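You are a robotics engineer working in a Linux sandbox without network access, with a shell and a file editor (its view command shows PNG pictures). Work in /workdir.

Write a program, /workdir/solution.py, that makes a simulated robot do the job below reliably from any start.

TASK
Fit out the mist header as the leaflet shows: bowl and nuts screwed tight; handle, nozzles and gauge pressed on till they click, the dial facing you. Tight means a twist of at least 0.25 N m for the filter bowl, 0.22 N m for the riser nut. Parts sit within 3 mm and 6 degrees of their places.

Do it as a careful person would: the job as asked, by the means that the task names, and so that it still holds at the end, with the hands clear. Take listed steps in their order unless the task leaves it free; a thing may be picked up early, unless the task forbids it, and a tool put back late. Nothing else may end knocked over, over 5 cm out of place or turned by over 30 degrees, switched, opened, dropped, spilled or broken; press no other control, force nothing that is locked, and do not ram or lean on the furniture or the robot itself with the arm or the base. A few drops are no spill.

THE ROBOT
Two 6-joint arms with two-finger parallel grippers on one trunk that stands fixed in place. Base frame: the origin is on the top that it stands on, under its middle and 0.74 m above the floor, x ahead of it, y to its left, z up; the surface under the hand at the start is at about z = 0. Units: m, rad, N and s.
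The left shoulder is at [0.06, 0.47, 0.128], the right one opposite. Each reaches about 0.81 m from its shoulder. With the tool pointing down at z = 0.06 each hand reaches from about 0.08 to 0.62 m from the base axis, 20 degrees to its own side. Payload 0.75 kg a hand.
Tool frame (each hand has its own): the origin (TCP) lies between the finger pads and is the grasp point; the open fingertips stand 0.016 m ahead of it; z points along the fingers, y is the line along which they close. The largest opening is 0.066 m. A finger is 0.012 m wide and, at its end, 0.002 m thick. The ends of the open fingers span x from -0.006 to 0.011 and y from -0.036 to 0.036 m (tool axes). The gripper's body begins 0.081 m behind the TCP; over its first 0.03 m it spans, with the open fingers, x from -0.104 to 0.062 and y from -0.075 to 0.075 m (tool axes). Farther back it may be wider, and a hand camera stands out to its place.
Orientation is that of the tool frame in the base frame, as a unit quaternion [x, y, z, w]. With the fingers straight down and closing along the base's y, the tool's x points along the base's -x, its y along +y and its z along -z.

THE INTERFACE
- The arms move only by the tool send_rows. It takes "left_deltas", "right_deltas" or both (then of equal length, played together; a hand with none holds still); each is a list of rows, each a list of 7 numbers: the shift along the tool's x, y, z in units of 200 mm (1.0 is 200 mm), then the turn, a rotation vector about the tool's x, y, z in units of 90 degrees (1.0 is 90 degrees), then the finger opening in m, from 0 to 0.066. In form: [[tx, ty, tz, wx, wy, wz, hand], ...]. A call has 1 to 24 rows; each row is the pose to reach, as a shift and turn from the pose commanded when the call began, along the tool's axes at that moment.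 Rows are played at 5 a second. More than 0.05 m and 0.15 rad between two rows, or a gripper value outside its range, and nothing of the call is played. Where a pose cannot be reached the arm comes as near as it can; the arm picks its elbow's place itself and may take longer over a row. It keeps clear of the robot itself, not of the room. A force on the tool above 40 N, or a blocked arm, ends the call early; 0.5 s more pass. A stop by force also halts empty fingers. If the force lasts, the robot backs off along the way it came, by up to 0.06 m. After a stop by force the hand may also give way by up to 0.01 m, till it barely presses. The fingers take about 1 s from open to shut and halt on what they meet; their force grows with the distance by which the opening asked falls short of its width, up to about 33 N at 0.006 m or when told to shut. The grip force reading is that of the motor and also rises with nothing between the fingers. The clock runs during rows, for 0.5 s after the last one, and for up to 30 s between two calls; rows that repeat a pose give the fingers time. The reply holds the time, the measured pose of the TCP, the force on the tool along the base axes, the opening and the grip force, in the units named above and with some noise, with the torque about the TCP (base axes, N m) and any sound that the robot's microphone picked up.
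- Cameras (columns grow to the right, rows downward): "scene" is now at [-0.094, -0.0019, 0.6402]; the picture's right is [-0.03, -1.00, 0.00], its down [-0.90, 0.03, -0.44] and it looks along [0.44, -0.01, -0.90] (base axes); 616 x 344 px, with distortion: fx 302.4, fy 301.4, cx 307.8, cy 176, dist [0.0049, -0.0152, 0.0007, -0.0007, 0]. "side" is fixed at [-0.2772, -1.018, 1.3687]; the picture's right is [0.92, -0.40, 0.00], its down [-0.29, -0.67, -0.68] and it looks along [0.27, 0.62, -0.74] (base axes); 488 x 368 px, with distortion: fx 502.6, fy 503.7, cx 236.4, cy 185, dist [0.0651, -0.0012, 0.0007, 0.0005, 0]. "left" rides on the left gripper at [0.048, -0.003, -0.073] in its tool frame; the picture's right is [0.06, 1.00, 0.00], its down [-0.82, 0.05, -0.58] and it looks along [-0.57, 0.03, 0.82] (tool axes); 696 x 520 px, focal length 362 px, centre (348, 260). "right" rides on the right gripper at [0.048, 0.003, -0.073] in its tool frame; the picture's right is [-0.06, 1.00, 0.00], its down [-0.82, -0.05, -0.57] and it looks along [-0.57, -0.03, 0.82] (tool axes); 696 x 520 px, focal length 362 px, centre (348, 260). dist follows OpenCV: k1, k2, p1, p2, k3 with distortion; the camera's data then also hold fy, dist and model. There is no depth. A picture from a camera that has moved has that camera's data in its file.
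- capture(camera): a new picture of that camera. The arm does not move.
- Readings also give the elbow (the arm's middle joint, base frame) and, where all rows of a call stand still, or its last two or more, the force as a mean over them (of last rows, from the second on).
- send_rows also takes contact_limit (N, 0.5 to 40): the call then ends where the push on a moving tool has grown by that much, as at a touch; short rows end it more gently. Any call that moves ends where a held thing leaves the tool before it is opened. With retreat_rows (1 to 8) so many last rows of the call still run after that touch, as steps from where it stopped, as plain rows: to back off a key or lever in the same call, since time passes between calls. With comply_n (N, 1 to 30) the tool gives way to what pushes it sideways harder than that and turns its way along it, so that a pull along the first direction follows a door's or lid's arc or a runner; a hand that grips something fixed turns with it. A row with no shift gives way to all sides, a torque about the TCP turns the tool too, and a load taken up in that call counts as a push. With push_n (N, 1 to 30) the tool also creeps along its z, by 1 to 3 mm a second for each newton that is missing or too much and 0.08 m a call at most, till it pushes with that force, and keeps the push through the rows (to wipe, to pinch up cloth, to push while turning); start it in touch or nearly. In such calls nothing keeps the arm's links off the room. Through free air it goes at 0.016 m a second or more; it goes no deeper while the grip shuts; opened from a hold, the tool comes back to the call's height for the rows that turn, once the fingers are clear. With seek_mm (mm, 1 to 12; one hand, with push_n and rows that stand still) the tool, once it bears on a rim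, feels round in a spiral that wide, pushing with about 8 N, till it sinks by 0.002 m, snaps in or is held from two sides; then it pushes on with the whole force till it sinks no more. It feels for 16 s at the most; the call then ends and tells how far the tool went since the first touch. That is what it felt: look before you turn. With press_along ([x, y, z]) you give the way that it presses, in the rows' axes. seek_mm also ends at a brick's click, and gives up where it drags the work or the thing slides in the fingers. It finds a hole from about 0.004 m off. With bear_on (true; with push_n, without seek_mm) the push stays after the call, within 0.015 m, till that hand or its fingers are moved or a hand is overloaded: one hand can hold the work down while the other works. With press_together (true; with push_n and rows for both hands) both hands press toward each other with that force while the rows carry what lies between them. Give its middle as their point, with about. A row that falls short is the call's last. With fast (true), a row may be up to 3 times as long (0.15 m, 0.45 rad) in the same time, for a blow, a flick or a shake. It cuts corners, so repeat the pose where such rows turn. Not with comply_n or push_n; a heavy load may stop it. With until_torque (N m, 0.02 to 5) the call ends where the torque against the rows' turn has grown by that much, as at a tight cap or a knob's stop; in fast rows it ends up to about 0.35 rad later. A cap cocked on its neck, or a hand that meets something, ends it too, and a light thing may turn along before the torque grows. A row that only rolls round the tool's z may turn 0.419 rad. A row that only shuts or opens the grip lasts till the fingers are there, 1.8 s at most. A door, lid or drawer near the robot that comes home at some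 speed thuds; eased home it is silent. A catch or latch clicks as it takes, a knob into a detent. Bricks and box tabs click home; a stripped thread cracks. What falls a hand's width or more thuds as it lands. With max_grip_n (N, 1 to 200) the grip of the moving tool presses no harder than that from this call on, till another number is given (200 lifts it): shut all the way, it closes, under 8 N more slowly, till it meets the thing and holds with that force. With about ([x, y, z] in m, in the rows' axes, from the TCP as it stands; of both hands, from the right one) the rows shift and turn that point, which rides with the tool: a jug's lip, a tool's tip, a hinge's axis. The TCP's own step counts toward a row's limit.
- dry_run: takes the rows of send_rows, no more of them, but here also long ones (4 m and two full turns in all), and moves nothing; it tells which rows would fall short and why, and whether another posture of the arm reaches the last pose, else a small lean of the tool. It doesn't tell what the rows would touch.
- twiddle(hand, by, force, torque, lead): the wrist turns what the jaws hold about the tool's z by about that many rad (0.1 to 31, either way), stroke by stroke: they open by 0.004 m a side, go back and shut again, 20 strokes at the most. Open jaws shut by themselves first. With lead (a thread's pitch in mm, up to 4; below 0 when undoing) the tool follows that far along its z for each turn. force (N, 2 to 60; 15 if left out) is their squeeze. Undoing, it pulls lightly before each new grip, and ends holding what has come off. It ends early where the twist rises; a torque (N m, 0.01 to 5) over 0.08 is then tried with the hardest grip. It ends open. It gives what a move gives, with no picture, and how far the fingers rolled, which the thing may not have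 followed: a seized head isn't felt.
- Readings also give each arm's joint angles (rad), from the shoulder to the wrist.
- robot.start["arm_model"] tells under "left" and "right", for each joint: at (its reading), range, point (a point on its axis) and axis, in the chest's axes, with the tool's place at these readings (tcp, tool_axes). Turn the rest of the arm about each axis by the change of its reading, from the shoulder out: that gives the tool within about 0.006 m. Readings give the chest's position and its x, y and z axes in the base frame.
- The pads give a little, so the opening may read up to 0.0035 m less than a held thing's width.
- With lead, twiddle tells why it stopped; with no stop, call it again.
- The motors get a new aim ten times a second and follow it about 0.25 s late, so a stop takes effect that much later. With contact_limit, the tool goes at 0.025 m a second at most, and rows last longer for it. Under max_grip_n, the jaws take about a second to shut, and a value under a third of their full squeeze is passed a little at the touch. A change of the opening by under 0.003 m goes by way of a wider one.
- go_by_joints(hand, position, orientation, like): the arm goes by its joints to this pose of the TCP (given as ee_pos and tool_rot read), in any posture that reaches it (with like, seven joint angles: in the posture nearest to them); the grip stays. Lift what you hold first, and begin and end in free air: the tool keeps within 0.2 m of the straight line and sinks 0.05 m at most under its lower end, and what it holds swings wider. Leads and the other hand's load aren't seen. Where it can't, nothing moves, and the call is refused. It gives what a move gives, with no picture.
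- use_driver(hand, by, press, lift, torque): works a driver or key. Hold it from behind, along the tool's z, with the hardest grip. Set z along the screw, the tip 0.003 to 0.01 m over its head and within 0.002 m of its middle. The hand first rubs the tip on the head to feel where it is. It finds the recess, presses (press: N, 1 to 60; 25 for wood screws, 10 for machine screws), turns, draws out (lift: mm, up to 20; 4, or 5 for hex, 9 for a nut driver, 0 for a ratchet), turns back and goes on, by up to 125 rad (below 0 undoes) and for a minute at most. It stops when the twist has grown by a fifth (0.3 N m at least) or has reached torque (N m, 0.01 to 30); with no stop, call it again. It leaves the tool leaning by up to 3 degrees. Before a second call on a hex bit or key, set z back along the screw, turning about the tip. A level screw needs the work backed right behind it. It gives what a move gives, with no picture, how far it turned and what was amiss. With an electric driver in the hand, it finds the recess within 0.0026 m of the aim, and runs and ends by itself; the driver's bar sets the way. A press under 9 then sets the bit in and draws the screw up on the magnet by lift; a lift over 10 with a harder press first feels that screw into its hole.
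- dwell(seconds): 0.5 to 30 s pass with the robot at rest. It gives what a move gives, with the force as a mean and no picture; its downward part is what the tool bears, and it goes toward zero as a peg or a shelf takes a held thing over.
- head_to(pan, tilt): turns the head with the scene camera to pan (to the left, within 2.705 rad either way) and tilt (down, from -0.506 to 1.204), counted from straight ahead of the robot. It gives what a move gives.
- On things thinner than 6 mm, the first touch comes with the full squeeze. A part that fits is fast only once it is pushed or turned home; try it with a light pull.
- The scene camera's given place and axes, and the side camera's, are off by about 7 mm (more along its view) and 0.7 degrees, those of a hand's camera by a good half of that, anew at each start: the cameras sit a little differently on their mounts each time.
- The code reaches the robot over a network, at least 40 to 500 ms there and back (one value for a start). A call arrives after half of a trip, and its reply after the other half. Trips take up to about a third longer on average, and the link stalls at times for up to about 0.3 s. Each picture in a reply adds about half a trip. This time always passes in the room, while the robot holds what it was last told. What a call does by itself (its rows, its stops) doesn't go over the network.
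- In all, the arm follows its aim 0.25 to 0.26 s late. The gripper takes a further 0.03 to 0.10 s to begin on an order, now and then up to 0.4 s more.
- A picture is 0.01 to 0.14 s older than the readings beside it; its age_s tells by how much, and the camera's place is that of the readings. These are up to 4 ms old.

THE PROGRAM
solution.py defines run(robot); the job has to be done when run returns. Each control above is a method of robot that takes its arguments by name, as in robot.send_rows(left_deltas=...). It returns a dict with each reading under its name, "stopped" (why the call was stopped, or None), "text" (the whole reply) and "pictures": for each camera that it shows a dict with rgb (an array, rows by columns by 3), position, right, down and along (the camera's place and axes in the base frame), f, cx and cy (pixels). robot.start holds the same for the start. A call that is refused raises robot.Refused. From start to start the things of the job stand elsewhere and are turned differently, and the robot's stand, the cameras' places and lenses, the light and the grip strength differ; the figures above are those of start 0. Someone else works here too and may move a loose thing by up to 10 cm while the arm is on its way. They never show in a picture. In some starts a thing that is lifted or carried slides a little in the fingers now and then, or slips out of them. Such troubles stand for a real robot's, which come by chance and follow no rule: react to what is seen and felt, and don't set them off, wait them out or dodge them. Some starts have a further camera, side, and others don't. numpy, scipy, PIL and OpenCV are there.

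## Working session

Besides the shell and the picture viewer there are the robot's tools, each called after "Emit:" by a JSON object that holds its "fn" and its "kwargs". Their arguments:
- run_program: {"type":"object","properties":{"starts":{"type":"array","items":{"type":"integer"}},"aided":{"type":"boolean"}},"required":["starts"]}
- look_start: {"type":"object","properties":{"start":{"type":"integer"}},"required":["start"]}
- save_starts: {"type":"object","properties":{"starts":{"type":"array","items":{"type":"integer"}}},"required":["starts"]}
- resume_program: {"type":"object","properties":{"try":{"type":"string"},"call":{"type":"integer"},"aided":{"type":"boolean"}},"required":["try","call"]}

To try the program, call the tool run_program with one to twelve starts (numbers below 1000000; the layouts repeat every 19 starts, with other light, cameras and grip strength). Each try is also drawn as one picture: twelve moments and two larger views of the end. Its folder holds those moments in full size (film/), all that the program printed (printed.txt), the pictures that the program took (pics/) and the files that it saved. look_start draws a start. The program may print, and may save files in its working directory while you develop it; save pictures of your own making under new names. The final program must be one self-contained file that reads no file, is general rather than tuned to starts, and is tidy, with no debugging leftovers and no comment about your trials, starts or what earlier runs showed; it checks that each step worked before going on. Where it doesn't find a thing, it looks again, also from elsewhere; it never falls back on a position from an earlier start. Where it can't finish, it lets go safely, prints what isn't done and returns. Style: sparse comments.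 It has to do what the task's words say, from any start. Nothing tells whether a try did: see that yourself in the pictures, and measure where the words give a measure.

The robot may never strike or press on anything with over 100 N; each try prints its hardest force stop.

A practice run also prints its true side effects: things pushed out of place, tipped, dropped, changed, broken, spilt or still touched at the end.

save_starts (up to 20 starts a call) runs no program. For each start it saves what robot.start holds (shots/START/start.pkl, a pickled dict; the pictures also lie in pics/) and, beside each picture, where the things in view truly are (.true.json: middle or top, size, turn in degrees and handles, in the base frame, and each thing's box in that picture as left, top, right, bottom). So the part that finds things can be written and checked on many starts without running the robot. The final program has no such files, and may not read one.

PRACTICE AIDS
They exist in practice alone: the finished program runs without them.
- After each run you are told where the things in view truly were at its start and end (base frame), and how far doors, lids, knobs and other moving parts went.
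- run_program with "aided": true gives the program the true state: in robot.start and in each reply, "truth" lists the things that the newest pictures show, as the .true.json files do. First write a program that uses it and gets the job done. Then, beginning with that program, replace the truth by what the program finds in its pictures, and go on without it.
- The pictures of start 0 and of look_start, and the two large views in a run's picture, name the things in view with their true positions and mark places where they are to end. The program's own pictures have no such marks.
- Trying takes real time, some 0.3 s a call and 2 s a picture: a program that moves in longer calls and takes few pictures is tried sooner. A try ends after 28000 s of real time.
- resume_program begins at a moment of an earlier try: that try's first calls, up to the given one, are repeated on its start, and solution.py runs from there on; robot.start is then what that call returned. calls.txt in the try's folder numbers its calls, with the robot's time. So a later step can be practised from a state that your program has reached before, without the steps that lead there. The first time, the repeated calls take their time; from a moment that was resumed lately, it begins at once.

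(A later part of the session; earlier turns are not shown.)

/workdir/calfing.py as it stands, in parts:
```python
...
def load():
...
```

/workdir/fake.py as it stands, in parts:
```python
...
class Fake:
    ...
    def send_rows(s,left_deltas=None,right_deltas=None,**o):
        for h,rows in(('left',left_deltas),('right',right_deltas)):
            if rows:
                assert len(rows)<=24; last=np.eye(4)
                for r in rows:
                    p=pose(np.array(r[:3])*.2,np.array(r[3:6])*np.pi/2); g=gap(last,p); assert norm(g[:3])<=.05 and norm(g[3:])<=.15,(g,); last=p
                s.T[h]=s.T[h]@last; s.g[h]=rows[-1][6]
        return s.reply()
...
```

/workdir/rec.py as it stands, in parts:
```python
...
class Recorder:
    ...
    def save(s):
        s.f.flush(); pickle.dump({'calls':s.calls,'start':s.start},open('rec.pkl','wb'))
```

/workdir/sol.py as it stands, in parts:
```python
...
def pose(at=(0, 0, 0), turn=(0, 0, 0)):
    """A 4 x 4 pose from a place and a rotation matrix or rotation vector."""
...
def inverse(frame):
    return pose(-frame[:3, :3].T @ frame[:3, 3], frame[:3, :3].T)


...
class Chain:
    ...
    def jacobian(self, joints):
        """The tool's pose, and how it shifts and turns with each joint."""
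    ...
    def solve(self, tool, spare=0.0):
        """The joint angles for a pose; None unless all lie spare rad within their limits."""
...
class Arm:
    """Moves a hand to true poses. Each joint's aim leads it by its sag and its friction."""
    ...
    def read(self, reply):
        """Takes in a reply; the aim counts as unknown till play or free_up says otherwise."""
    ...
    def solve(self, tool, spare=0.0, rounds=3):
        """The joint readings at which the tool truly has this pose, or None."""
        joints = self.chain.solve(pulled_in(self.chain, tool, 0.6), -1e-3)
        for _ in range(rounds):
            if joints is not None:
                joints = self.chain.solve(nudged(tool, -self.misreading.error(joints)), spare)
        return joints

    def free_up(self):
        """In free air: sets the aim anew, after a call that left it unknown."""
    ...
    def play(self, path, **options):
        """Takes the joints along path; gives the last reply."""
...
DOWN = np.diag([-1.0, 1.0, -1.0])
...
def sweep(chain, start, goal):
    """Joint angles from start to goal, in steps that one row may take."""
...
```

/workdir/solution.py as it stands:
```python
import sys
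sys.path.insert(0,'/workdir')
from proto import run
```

```bash
cd /workdir && cat > lag.py <<'E'
import pickle,sys
from sol import *
from fake import Fake
np.set_printoptions(linewidth=220,suppress=True,precision=1)
def series(run):
    d=pickle.load(open(f'/workdir/runs/{run}/rec.pkl','rb'))
    class F: start=d['start']
    arms={h:Arm(F,h) for h in('left','right')}; aim={h:None for h in arms}; out=[]
    for i,(n,k,r) in enumerate(d['calls']):
        if n=='capture' or isinstance(r,tuple): continue
        for h,a in arms.items():
            rows=None
            if n=='go_by_joints' and k['hand']==h: aim[h]=pose(k['position'],Rotation.from_quat(k['orientation']).as_matrix()); rows=[aim[h]]
            elif n=='send_rows' and h+'_deltas' in k and aim[h] is not None:
                rows=[aim[h]@pose(np.array(w[:3])*.2,np.array(w[3:6])*np.pi/2) for w in k[h+'_deltas']]; aim[h]=rows[-1]
                if r['stopped'] or 'push_n' in k: aim[h]=None
            elif n=='twiddle' and k['hand']==h: aim[h]=None
            elif n=='dwell' and aim[h] is not None: rows=[aim[h]]
            a.read(r)
            if rows is not None and aim[h] is not None: out.append(dict(i=i+1,h=h,aims=np.array([a.chain.solve(w,-.02) for w in rows]),q=a.joints.copy(),t=r['time'],f=a.force,n=n,chain=a.chain))
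    return out
if __name__=='__main__':
    S=series(sys.argv[1]); lo,hi=int(sys.argv[2]),int(sys.argv[3]); p=None
    for s in S:
        if p is not None and lo<=s['i']<=hi: print(s['i'],s['h'][0],len(s['aims']),'daim',(s['aims'][-1]-p['aims'][-1])*1e3,'dq',(s['q']-p['q'])*1e3,'lag',(s['aims'][-1]-s['q'])*1e3)
        p=s
E
python3 lag.py 007_start2 28 62; python3 lag.py 007_start2 133 143
```

```text
28 l 7 daim [  23.3   89.1  168.6   16.7 -263.1    4.2] dq [  24.5   82.3  171.7   14.3 -257.7   14. ] lag [-4.6  2.2 -7.6  2.4 -0.5 -9. ]
29 l 3 daim [-21.3  36.7  17.7 -15.6 -56.  -20.6] dq [-22.5  47.3  12.6  -9.4 -57.8 -30. ] lag [-3.4 -8.4 -2.5 -3.8  1.3  0.4]
31 l 3 daim [ 21.7  19.8  17.   11.  -40.4  31.1] dq [ 10.1  25.6  11.5   7.1 -40.1  21. ] lag [  8.2 -14.3   3.1   0.2   1.   10.4]
32 l 2 daim [  3.1   5.3  11.6 -11.1 -17.6   0. ] dq [  1.4   0.2  13.8  -5.3 -14.3   0. ] lag [ 9.8 -9.2  0.8 -5.7 -2.3 10.4]
33 l 2 daim [  1.7   5.1 -20.2   7.7  -3.3  -0. ] dq [ 7.8  1.7 -1.1 -1.5 -6.8 10. ] lag [  3.7  -5.9 -18.3   3.6   1.2   0.4]
34 l 2 daim [-15.6   3.4  -1.2   2.6   8.5 -19.7] dq [-4.3  0.1 -0.5 -0.2  3.6 -7. ] lag [ -7.6  -2.5 -18.9   6.4   6.2 -12.2]
35 l 2 daim [-1.9  3.3 -0.6  2.8  0.  -2.8] dq [-0.2  0.4 -1.  -0.1  0.4  0. ] lag [ -9.3   0.4 -18.5   9.3   5.8 -15. ]
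36 l 2 daim [-1.7  3.  18.8  2.9  0.  -2.8] dq [ -2.8   3.3   5.2   7.1   3.  -12. ] lag [-8.2  0.  -5.   5.1  2.8 -5.8]
37 l 2 daim [ 11.1 -18.4 -21.7 -11.6  -8.4  19.9] dq [ -0.7  -5.9 -11.2  -5.4  -5.2  11. ] lag [  3.6 -12.4 -15.5  -1.1  -0.4   3.1]
38 l 2 daim [ 1.8 21.9 21.4  8.2  6.2 -0. ] dq [ 0.8 12.5  8.1  5.5  1.8 -4. ] lag [ 4.6 -3.  -2.3  1.6  4.1  7.1]
39 l 1 daim [0. 0. 0. 0. 0. 0.] dq [-0.7  1.7  0.4 -0.4  3.4  2. ] lag [ 5.3 -4.8 -2.7  2.   0.7  5.1]
40 l 5 daim [  0.  -90.7 -63.2  -0.  130.7   0. ] dq [  0.2 -79.8 -50.    2.1 126.9   2. ] lag [  5.1 -15.7 -15.9  -0.1   4.5   3.1]
42 l 15 daim [   58.8   747.6 -1159.7     4.    432.4  -384.3] dq [   58.1   734.7 -1150.2     7.1   435.1  -388. ] lag [  5.8  -2.9 -25.5  -3.2   1.8   6.8]
44 l 2 daim [  3.2 -17.4  33.5 -10.4 -32.1   6.1] dq [  4.7   3.3   9.9 -12.1 -23.3   7. ] lag [  4.2 -23.6  -1.9  -1.4  -7.    5.9]
45 l 2 daim [-11.5  -4.9  13.4  12.8 -14.6  -0. ] dq [ -0.1  -0.   16.1   7.  -21.9   4. ] lag [ -7.2 -28.4  -4.6   4.4   0.3   1.9]
46 l 2 daim [ -1.4  -4.8 -19.3   0.8  11.7 -15.1] dq [-3.3 -3.7 -2.3  1.3 10.1 -2. ] lag [ -5.3 -29.5 -21.6   3.9   1.9 -11.2]
47 l 2 daim [11.8 -1.1 -0.4  0.  -6.6 -2.9] dq [  1.9  -5.3   0.7   1.9  -8.7 -11. ] lag [  4.6 -25.3 -22.8   2.    4.   -3.1]
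48 l 2 daim [ 0.  20.4 -1.2 -7.8  9.2 19.1] dq [ 2.5  2.5 -6.9 -6.8  8.8 14. ] lag [  2.1  -7.4 -17.1   1.    4.3   2. ]
49 l 2 daim [-12.5   1.7  22.5   8.9  -5.7 -15.3] dq [-3.   1.5 11.4  6.6 -3.3 -5. ] lag [-7.4 -7.3 -6.   3.3  1.9 -8.3]
50 l 2 daim [ 10.3   0.  -20.7  -6.1   0.   -0. ] dq [ 0.7  0.4 -4.5  0.3 -3.8 -2. ] lag [  2.2  -7.7 -22.2  -3.1   5.7  -6.3]
51 l 2 daim [ 0.  -0.  -1.1 -2.5  6.8  0. ] dq [ 0.7  0.8 -3.4 -6.7  5.2  0. ] lag [  1.4  -8.5 -19.9   1.1   7.3  -6.3]
53 l 2 daim [-10.4   4.   -6.1   7.4   4.9  11.8] dq [-1.2  5.5 -9.1  3.5 10.7  7. ] lag [ -7.8 -10.  -16.9   4.9   1.6  -1.5]
54 l 2 daim [ 10.3   0.   22.6  -0.  -13.9 -13.2] dq [ -1.1   1.1   9.1   5.4 -13.5 -12. ] lag [  3.6 -11.1  -3.4  -0.4   1.2  -2.8]
55 l 2 daim [  1.7 -17.7 -16.8  -9.2   4.   14. ] dq [ 3.5 -1.  -8.8 -9.2  6.7  5. ] lag [  1.9 -27.8 -11.4  -0.4  -1.5   6.3]
56 l 2 daim [-11.9   0.   19.6   7.2  -6.9   2. ] dq [-4.1  0.2  4.7  2.  -7.4  4. ] lag [ -6.  -28.    3.6   4.8  -1.    4.3]
57 l 2 daim [11.8 -0.   2.2  1.9  4.6  0. ] dq [ 0.4 -0.3  0.3  3.1  7.3  2. ] lag [  5.5 -27.8   5.5   3.6  -3.8   2.3]
58 l 2 daim [  2.    0.    1.9  -5.   -6.8 -11.6] dq [  1.9  -0.4   6.8  -0.  -10.9  -7. ] lag [  5.6 -27.3   0.6  -1.4   0.4  -2.3]
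59 l 2 daim [ -0.   17.1 -18.3  -1.2   8.8   9.7] dq [ 0.2  0.2 -1.8  0.1  4.1  1. ] lag [  5.4 -10.4 -15.9  -2.7   5.    6.4]
60 l 2 daim [-0.  -0.  -3.1 -1.3  2.2  2. ] dq [ 0.7  0.  -3.2 -0.5  2.8  0. ] lag [  4.6 -10.4 -15.7  -3.5   4.5   8.4]
61 l 3 daim [-10.4   4.3  24.6  -0.8 -17.7   0. ] dq [ -1.5   1.6   8.3  -0.8 -12.4   2. ] lag [-4.3 -7.8  0.6 -3.5 -0.8  6.4]
62 l 3 daim [  9.9   7.7  13.1  -0.  -18.6   0. ] dq [  2.5  10.3   7.6  -5.8 -11.7   7. ] lag [  3.1 -10.4   6.1   2.4  -7.8  -0.6]
133 l 2 daim [ 0.   3.   7.2  1.8 -4.4 -8.6] dq [ 0.2  2.3 -0.9  3.   0.9  0. ] lag [  1.9  -9.1 -11.    4.5  -1.1  -9.3]
135 l 2 daim [-7.6  2.1 -0.   0.   0.  -3.6] dq [ 0.2  0.9 -0.3  0.1 -2.2 -5. ] lag [ -5.8  -7.9 -10.7   4.4   1.1  -7.9]
136 l 2 daim [-0.7 -0.   9.2  0.  -5.1  0. ] dq [-0.3  0.6 10.7  1.9 -8.7 -2. ] lag [ -6.1  -8.5 -12.1   2.6   4.6  -5.9]
137 l 2 daim [ -0.3 -17.5  -7.6  -3.8   7.    9. ] dq [-0.3 -0.1 -3.7 -0.1 10.4  0. ] lag [ -6.2 -26.  -16.1  -1.2   1.2   3.1]
138 l 2 daim [ -0.   -0.5   7.6  -2.2 -10.3   3.2] dq [-3.2 -0.5 -3.6  0.3 -0.3  0. ] lag [ -2.9 -26.   -4.9  -3.7  -8.7   6.3]
139 l 2 daim [10.3 -0.   5.8 -2.5 -6.5  3.2] dq [ 5.2  0.1 -3.5 -7.  -6.6  9. ] lag [  2.2 -26.1   4.4   0.8  -8.7   0.5]
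140 l 2 daim [ -8.5   0.    9.3   6.    0.  -11.6] dq [-0.6  0.4 11.2  2.8 -3.1 -3. ] lag [ -5.7 -26.5   2.4   4.   -5.6  -8. ]
141 l 2 daim [-1.4 -0.6 -8.3  1.7  6.5 -2.8] dq [-1.1 -0.8  6.5  2.   1.9 -6. ] lag [ -5.9 -26.3 -12.3   3.8  -1.1  -4.8]
142 l 2 daim [ 0.   0.  -8.4  0.   1.2  9.9] dq [  0.   -0.5 -17.5   2.    8.2   0. ] lag [ -6.  -25.8  -3.2   1.8  -8.1   5. ]
143 l 4 daim [  0.   -1.9  37.5  -4.1 -29.3   2.8] dq [ -3.    1.1  27.8   0.4 -29.2   0. ] lag [ -3.  -28.8   6.5  -2.8  -8.2   7.9]
```

```bash
cd /workdir && cat > lag2.py <<'E'
from lag import *
for run in ('007_start2','007_start6','007_start17'):
  S=series(run); d=pickle.load(open(f'/workdir/runs/{run}/rec.pkl','rb'))
  for h in ('left','right'):
    L=[];T=[];I=[]
    for s in S:
        if s['h']!=h: continue
        r=d['calls'][s['i']-1][2]; J=s['chain'].jacobian(s['q'])[1]
        T.append(-J.T@np.r_[r[h+'_force'],r[h+'_ft_torque']]); L.append(s['aims'][-1]-s['q']); I.append(s['i'])
    L=np.array(L);T=np.array(T)
    if len(L)<20: continue
    for j in range(6):
        A=np.c_[L[:,j],np.ones(len(L))]; x=np.linalg.lstsq(A,T[:,j],rcond=None)[0]; res=(T[:,j]-A@x)/x[0]
        print(run,h,j,'kp %.1f off %.1f mrad, resid %.1f mrad, lag sd %.1f tau sd %.2f'%(x[0],-x[1]/x[0]*1e3,res.std()*1e3,L[:,j].std()*1e3,T[:,j].std()))
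    if run=='007_start2':
        np.set_printoptions(precision=2)
        for i,l,t in zip(I,L,T):
            if 28<=i<=62: print(i,l*1e3,t)
E
python3 lag2.py
```

```text
007_start2 left 0 kp 15.7 off 1.6 mrad, resid 14.4 mrad, lag sd 4.9 tau sd 0.24
007_start2 left 1 kp 105.2 off -17.4 mrad, resid 14.7 mrad, lag sd 12.1 tau sd 2.00
007_start2 left 2 kp 114.4 off -9.1 mrad, resid 10.1 mrad, lag sd 8.3 tau sd 1.50
007_start2 left 3 kp -0.5 off -20.6 mrad, resid 250.2 mrad, lag sd 2.7 tau sd 0.12
007_start2 left 4 kp 16.5 off 2.9 mrad, resid 48.9 mrad, lag sd 5.3 tau sd 0.81
007_start2 left 5 kp 7.0 off -0.7 mrad, resid 6.8 mrad, lag sd 5.5 tau sd 0.06
28 [-4.61  2.19 -7.63  2.44 -0.51 -9.  ] [0.09 0.5  0.67 0.04 0.07 0.04]
29 [-3.42 -8.45 -2.46 -3.76  1.32  0.36] [ 0.01  0.43  0.51 -0.07  0.01 -0.02]
31 [  8.19 -14.31   3.06   0.18   0.99  10.43] [-0.11  0.37  0.27  0.09 -0.11  0.12]
32 [ 9.85 -9.25  0.83 -5.65 -2.31 10.43] [ 0.18  0.66  0.77  0.07  0.06 -0.  ]
33 [  3.7   -5.85 -18.33   3.59   1.23   0.43] [-0.07 -0.28 -1.42  0.04 -0.81  0.03]
34 [ -7.59  -2.54 -18.94   6.37   6.16 -12.25] [-0.16 -0.29 -1.31 -0.13 -0.62 -0.08]
35 [ -9.27   0.41 -18.52   9.29   5.76 -15.04] [-0.38 -0.34 -1.06 -0.24 -0.46 -0.04]
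36 [-8.15  0.03 -4.98  5.1   2.81 -5.83] [-0.18  0.4   0.47 -0.14  0.12 -0.03]
37 [  3.64 -12.42 -15.51  -1.12  -0.36   3.11] [-0.24 -0.8  -1.09 -0.14 -0.23  0.01]
38 [ 4.62 -3.03 -2.27  1.62  4.07  7.11] [ 0.17  0.49  0.53  0.03  0.11 -0.04]
39 [ 5.27 -4.77 -2.69  2.02  0.68  5.11] [ 0.01  0.81  0.74 -0.09 -0.05  0.01]
40 [  5.1  -15.68 -15.93  -0.07   4.53   3.11] [-0.11 -0.38 -0.19 -0.01  0.18  0.06]
42 [  5.77  -2.86 -25.52  -3.18   1.8    6.81] [-0.37 -0.19 -1.76 -0.03 -1.37  0.02]
44 [  4.22 -23.56  -1.87  -1.44  -7.03   5.95] [-0.03  1.12  2.03 -0.05  1.09  0.06]
45 [ -7.2  -28.4   -4.57   4.43   0.29   1.95] [-0.03  0.49  2.27  0.04  1.58  0.06]
46 [ -5.34 -29.52 -21.65   3.92   1.89 -11.18] [-0.72 -1.17 -0.19 -0.2   0.4  -0.01]
47 [  4.61 -25.3  -22.83   1.99   4.01  -3.11] [ 0.04 -0.53  0.53  0.02  0.63 -0.05]
48 [  2.13  -7.43 -17.1    1.04   4.34   2.02] [-0.05 -0.27 -1.98 -0.07 -1.45 -0.  ]
49 [-7.39 -7.3  -5.99  3.31  1.92 -8.33] [-0.01  0.65  0.28 -0.01 -0.03 -0.03]
50 [  2.17  -7.71 -22.19  -3.08   5.72  -6.33] [-0.07 -1.14 -2.2  -0.09 -1.24 -0.06]
51 [  1.42  -8.5  -19.91   1.08   7.31  -6.33] [ 0.03 -0.54 -1.9   0.03 -1.24 -0.04]
53 [ -7.79  -9.96 -16.9    4.93   1.55  -1.55] [-0.14 -0.43 -1.99  0.07 -1.4   0.05]
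54 [  3.6  -11.06  -3.42  -0.43   1.17  -2.76] [ 0.16  0.59  0.67  0.05  0.23 -0.03]
55 [  1.87 -27.77 -11.39  -0.39  -1.53   6.26] [-0.29 -1.04 -1.02 -0.13 -0.27  0.03]
56 [ -5.97 -28.01   3.58   4.78  -1.05   4.28] [0.01 1.09 2.01 0.01 1.09 0.05]
57 [  5.49 -27.76   5.51   3.55  -3.81   2.28] [0.04 0.07 1.02 0.08 0.82 0.08]
58 [  5.59 -27.32   0.64  -1.4    0.35  -2.3 ] [-0.01  0.34  1.28 -0.14  0.91 -0.09]
59 [  5.35 -10.39 -15.87  -2.69   5.04   6.42] [ 0.17 -0.6  -1.84  0.1  -1.17  0.05]
60 [  4.62 -10.44 -15.74  -3.48   4.47   8.44] [ 0.14 -0.9  -1.8   0.11 -0.99  0.06]
61 [-4.28 -7.75  0.59 -3.48 -0.84  6.44] [-0.61  1.18  0.79 -0.32  0.16  0.02]
62 [  3.13 -10.37   6.11   2.36  -7.77  -0.56] [-0.34  1.4   0.83 -0.15 -0.02  0.06]
007_start6 right 0 kp 25.6 off -0.5 mrad, resid 9.6 mrad, lag sd 5.5 tau sd 0.28
007_start6 right 1 kp 2.5 off -52.8 mrad, resid 372.4 mrad, lag sd 11.7 tau sd 0.95
007_start6 right 2 kp 168.9 off -9.6 mrad, resid 7.4 mrad, lag sd 7.3 tau sd 1.75
007_start6 right 3 kp -0.7 off -25.1 mrad, resid 182.0 mrad, lag sd 2.7 tau sd 0.13
007_start6 right 4 kp 79.6 off -2.9 mrad, resid 14.8 mrad, lag sd 3.7 tau sd 1.22
007_start6 right 5 kp 9.6 off 1.6 mrad, resid 3.5 mrad, lag sd 4.3 tau sd 0.05
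007_start17 left 0 kp 35.2 off -0.1 mrad, resid 6.1 mrad, lag sd 3.9 tau sd 0.26
007_start17 left 1 kp 75.0 off -16.3 mrad, resid 13.9 mrad, lag sd 11.3 tau sd 1.34
007_start17 left 2 kp 144.3 off -7.8 mrad, resid 4.1 mrad, lag sd 8.0 tau sd 1.30
007_start17 left 3 kp 27.3 off -1.8 mrad, resid 4.6 mrad, lag sd 3.0 tau sd 0.15
007_start17 left 4 kp 28.8 off -5.5 mrad, resid 21.9 mrad, lag sd 4.3 tau sd 0.65
007_start17 left 5 kp 8.0 off 0.6 mrad, resid 5.4 mrad, lag sd 5.2 tau sd 0.06
```

```bash
cd /workdir && cat > exp1.py <<'E'
from sol import *
from rec import Recorder
def run(robot):
    R=Recorder(robot); a=Arm(R,'left'); a.free_up()
    far=R.n==6
    g=pose((0.39,0.05,0.19) if far else (0.33,0.2,0.2),DOWN)
    a.play(sweep(a.chain,a.joints,a.chain.solve(g)))
    def step(d):
        s=inverse(pose(turn=DOWN))[:3,:3]@np.array(d)
        R.send_rows(left_deltas=[[*(s/0.2).tolist(),0,0,0,0.066]])
    for i in range(6): step((0,0,0))
    for ax in (X,Y,-Z):
        for sign,n in((1,14),(-1,24),(1,10)):
            for i in range(n): step(ax*sign*0.0007)
    for i in range(4): step((0,0,0))
    R.save()
E
printf "import sys\nsys.path.insert(0,'/workdir')\nfrom exp1 import run\n" > solution.py
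```

```text
(no output)
```

Emit:
{"fn": "run_program", "kwargs": {"starts": [2,6], "aided": true}}

```text
start 2: the program ran to its end; ended at 153 s after 157 calls; force stops 0; side effects: none; picture: runs/008_start2/film.png
truly, at the start (base frame, m): filter seal middle [0.211, 0.289, 0.021], turned -101.0 degrees; filter screen middle [0.332, 0.108, 0.039], turned -164.0 degrees; riser middle [0.284, -0.149, 0.056], turned -91.0 degrees; riser middle [0.283, -0.194, 0.056], turned -91.0 degrees; riser middle [0.283, -0.239, 0.056], turned -91.0 degrees; valve handle middle [0.307, 0.317, 0.01], turned 109.0 degrees; filter bowl middle [0.172, 0.173, 0.043], turned -28.0 degrees; pressure gauge middle [0.18, -0.088, 0.04], turned 16.0 degrees; riser nut middle [0.555, -0.24, 0.01], turned -138.0 degrees; mist nozzle middle [0.345, -0.449, 0.016], turned -25.0 degrees; riser nut middle [0.16, -0.34, 0.01], turned 70.0 degrees; mist nozzle middle [0.174, -0.254, 0.016], turned -45.0 degrees; riser nut middle [0.399, -0.393, 0.01], turned -30.0 degrees; mist nozzle middle [0.464, -0.246, 0.016], turned -46.0 degrees; leaflet middle [0.604, 0.085, 0.133], turned -101.0 degrees; fittings block middle [0.283, -0.159, 0.011], turned -91.0 degrees
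truly, at the end (base frame, m): filter seal middle [0.211, 0.289, 0.021], turned -101.0 degrees; filter screen middle [0.332, 0.108, 0.039], turned -164.0 degrees; riser middle [0.284, -0.149, 0.056], turned -91.0 degrees; riser middle [0.283, -0.194, 0.056], turned -91.0 degrees; riser middle [0.283, -0.239, 0.056], turned -91.0 degrees; valve handle middle [0.307, 0.317, 0.01], turned 109.0 degrees; filter bowl middle [0.172, 0.173, 0.043], turned -28.0 degrees; pressure gauge middle [0.18, -0.088, 0.04], turned 16.0 degrees; riser nut middle [0.555, -0.24, 0.01], turned -138.0 degrees; mist nozzle middle [0.345, -0.449, 0.016], turned -25.0 degrees; riser nut middle [0.16, -0.34, 0.01], turned 70.0 degrees; mist nozzle middle [0.174, -0.254, 0.016], turned -45.0 degrees; riser nut middle [0.399, -0.393, 0.01], turned -30.0 degrees; mist nozzle middle [0.464, -0.246, 0.016], turned -46.0 degrees; seal rest middle [0.211, 0.289, 0.009], turned -101.0 degrees; leaflet middle [0.604, 0.085, 0.133], turned -101.0 degrees

start 6: the program ran to its end; ended at 150 s after 157 calls; force stops 0; side effects: none; picture: runs/008_start6/film.png
truly, at the start (base frame, m): filter seal middle [0.092, 0.282, 0.021], turned -63.0 degrees; filter screen middle [0.097, 0.196, 0.039], turned 126.0 degrees; riser middle [0.175, -0.118, 0.056], turned -102.0 degrees; riser middle [0.166, -0.162, 0.056], turned -102.0 degrees; riser middle [0.156, -0.206, 0.056], turned -102.0 degrees; valve handle middle [0.401, 0.251, 0.01], turned 131.0 degrees; filter bowl middle [0.181, 0.093, 0.043], turned 55.0 degrees; pressure gauge middle [0.028, 0.185, 0.04], turned -121.0 degrees; riser nut middle [0.161, -0.3, 0.01], turned 145.0 degrees; mist nozzle middle [0.383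, -0.123, 0.016], turned 29.0 degrees; riser nut middle [-0.005, -0.322, 0.01], turned 17.0 degrees; mist nozzle middle [0.263, -0.242, 0.016], turned 67.0 degrees; riser nut middle [0.095, 0.042, 0.01], turned 166.0 degrees; mist nozzle middle [0.419, -0.161, 0.016], turned -88.0 degrees; fittings block middle [0.173, -0.128, 0.011], turned -102.0 degrees; leaflet middle [0.554, 0.115, 0.133], turned -93.0 degrees
truly, at the end (base frame, m): filter seal middle [0.092, 0.282, 0.021], turned -63.0 degrees; filter screen middle [0.097, 0.196, 0.039], turned 126.0 degrees; riser middle [0.175, -0.118, 0.056], turned -102.0 degrees; riser middle [0.166, -0.162, 0.056], turned -102.0 degrees; riser middle [0.156, -0.206, 0.056], turned -102.0 degrees; valve handle middle [0.401, 0.251, 0.01], turned 131.0 degrees; filter bowl middle [0.181, 0.093, 0.043], turned 55.0 degrees; pressure gauge middle [0.028, 0.185, 0.04], turned -121.0 degrees; riser nut middle [0.161, -0.3, 0.01], turned 145.0 degrees; mist nozzle middle [0.383, -0.123, 0.016], turned 29.0 degrees; riser nut middle [-0.005, -0.322, 0.01], turned 17.0 degrees; mist nozzle middle [0.263, -0.242, 0.016], turned 67.0 degrees; riser nut middle [0.095, 0.042, 0.01], turned 166.0 degrees; mist nozzle middle [0.419, -0.161, 0.016], turned -88.0 degrees; leaflet middle [0.554, 0.115, 0.133], turned -93.0 degrees; fittings block middle [0.173, -0.128, 0.011], turned -102.0 degrees
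```

```bash
cd /workdir && cat > plot.py <<'E'
import cv2,numpy as np
def panel(series,title,w=700,h=190):
    im=np.full((h,w,3),255,np.uint8); al=np.concatenate([np.asarray(s) for s in series]); lo,hi=al.min(),al.max(); hi=max(hi,lo+1e-9)
    for s,c in zip(series,[(200,0,0),(0,0,220),(0,150,0),(150,0,150)]):
        p=np.c_[np.linspace(5,w-5,len(s)),h-8-(np.asarray(s)-lo)/(hi-lo)*(h-16)]
        cv2.polylines(im,[np.round(p*8).astype(np.int32)],False,c,1,cv2.LINE_AA,3)
        for q in p: cv2.circle(im,tuple(np.round(q).astype(int)),1,c,-1)
    cv2.putText(im,f'{title} [{lo:.1f},{hi:.1f}]',(4,14),0,.45,(0,0,0),1); cv2.rectangle(im,(0,0),(w-1,h-1),(150,150,150)); return im
E
cat > lag3.py <<'E'
from lag import *
from plot import panel
cols=[]
for run in ('008_start2','008_start6'):
    S=[s for s in series(run) if s['h']=='left'][1:]
    A=np.array([s['aims'][-1] for s in S]); Q=np.array([s['q'] for s in S])
    cols.append(np.vstack([panel([(A[:,j]-A[0,j])*1e3,(Q[:,j]-A[0,j])*1e3],f'{run} joint {j}',h=170) for j in range(6)]))
cv2.imwrite('view/a.png',np.hstack(cols))
E
python3 lag3.py
```

```text
(no output)
```

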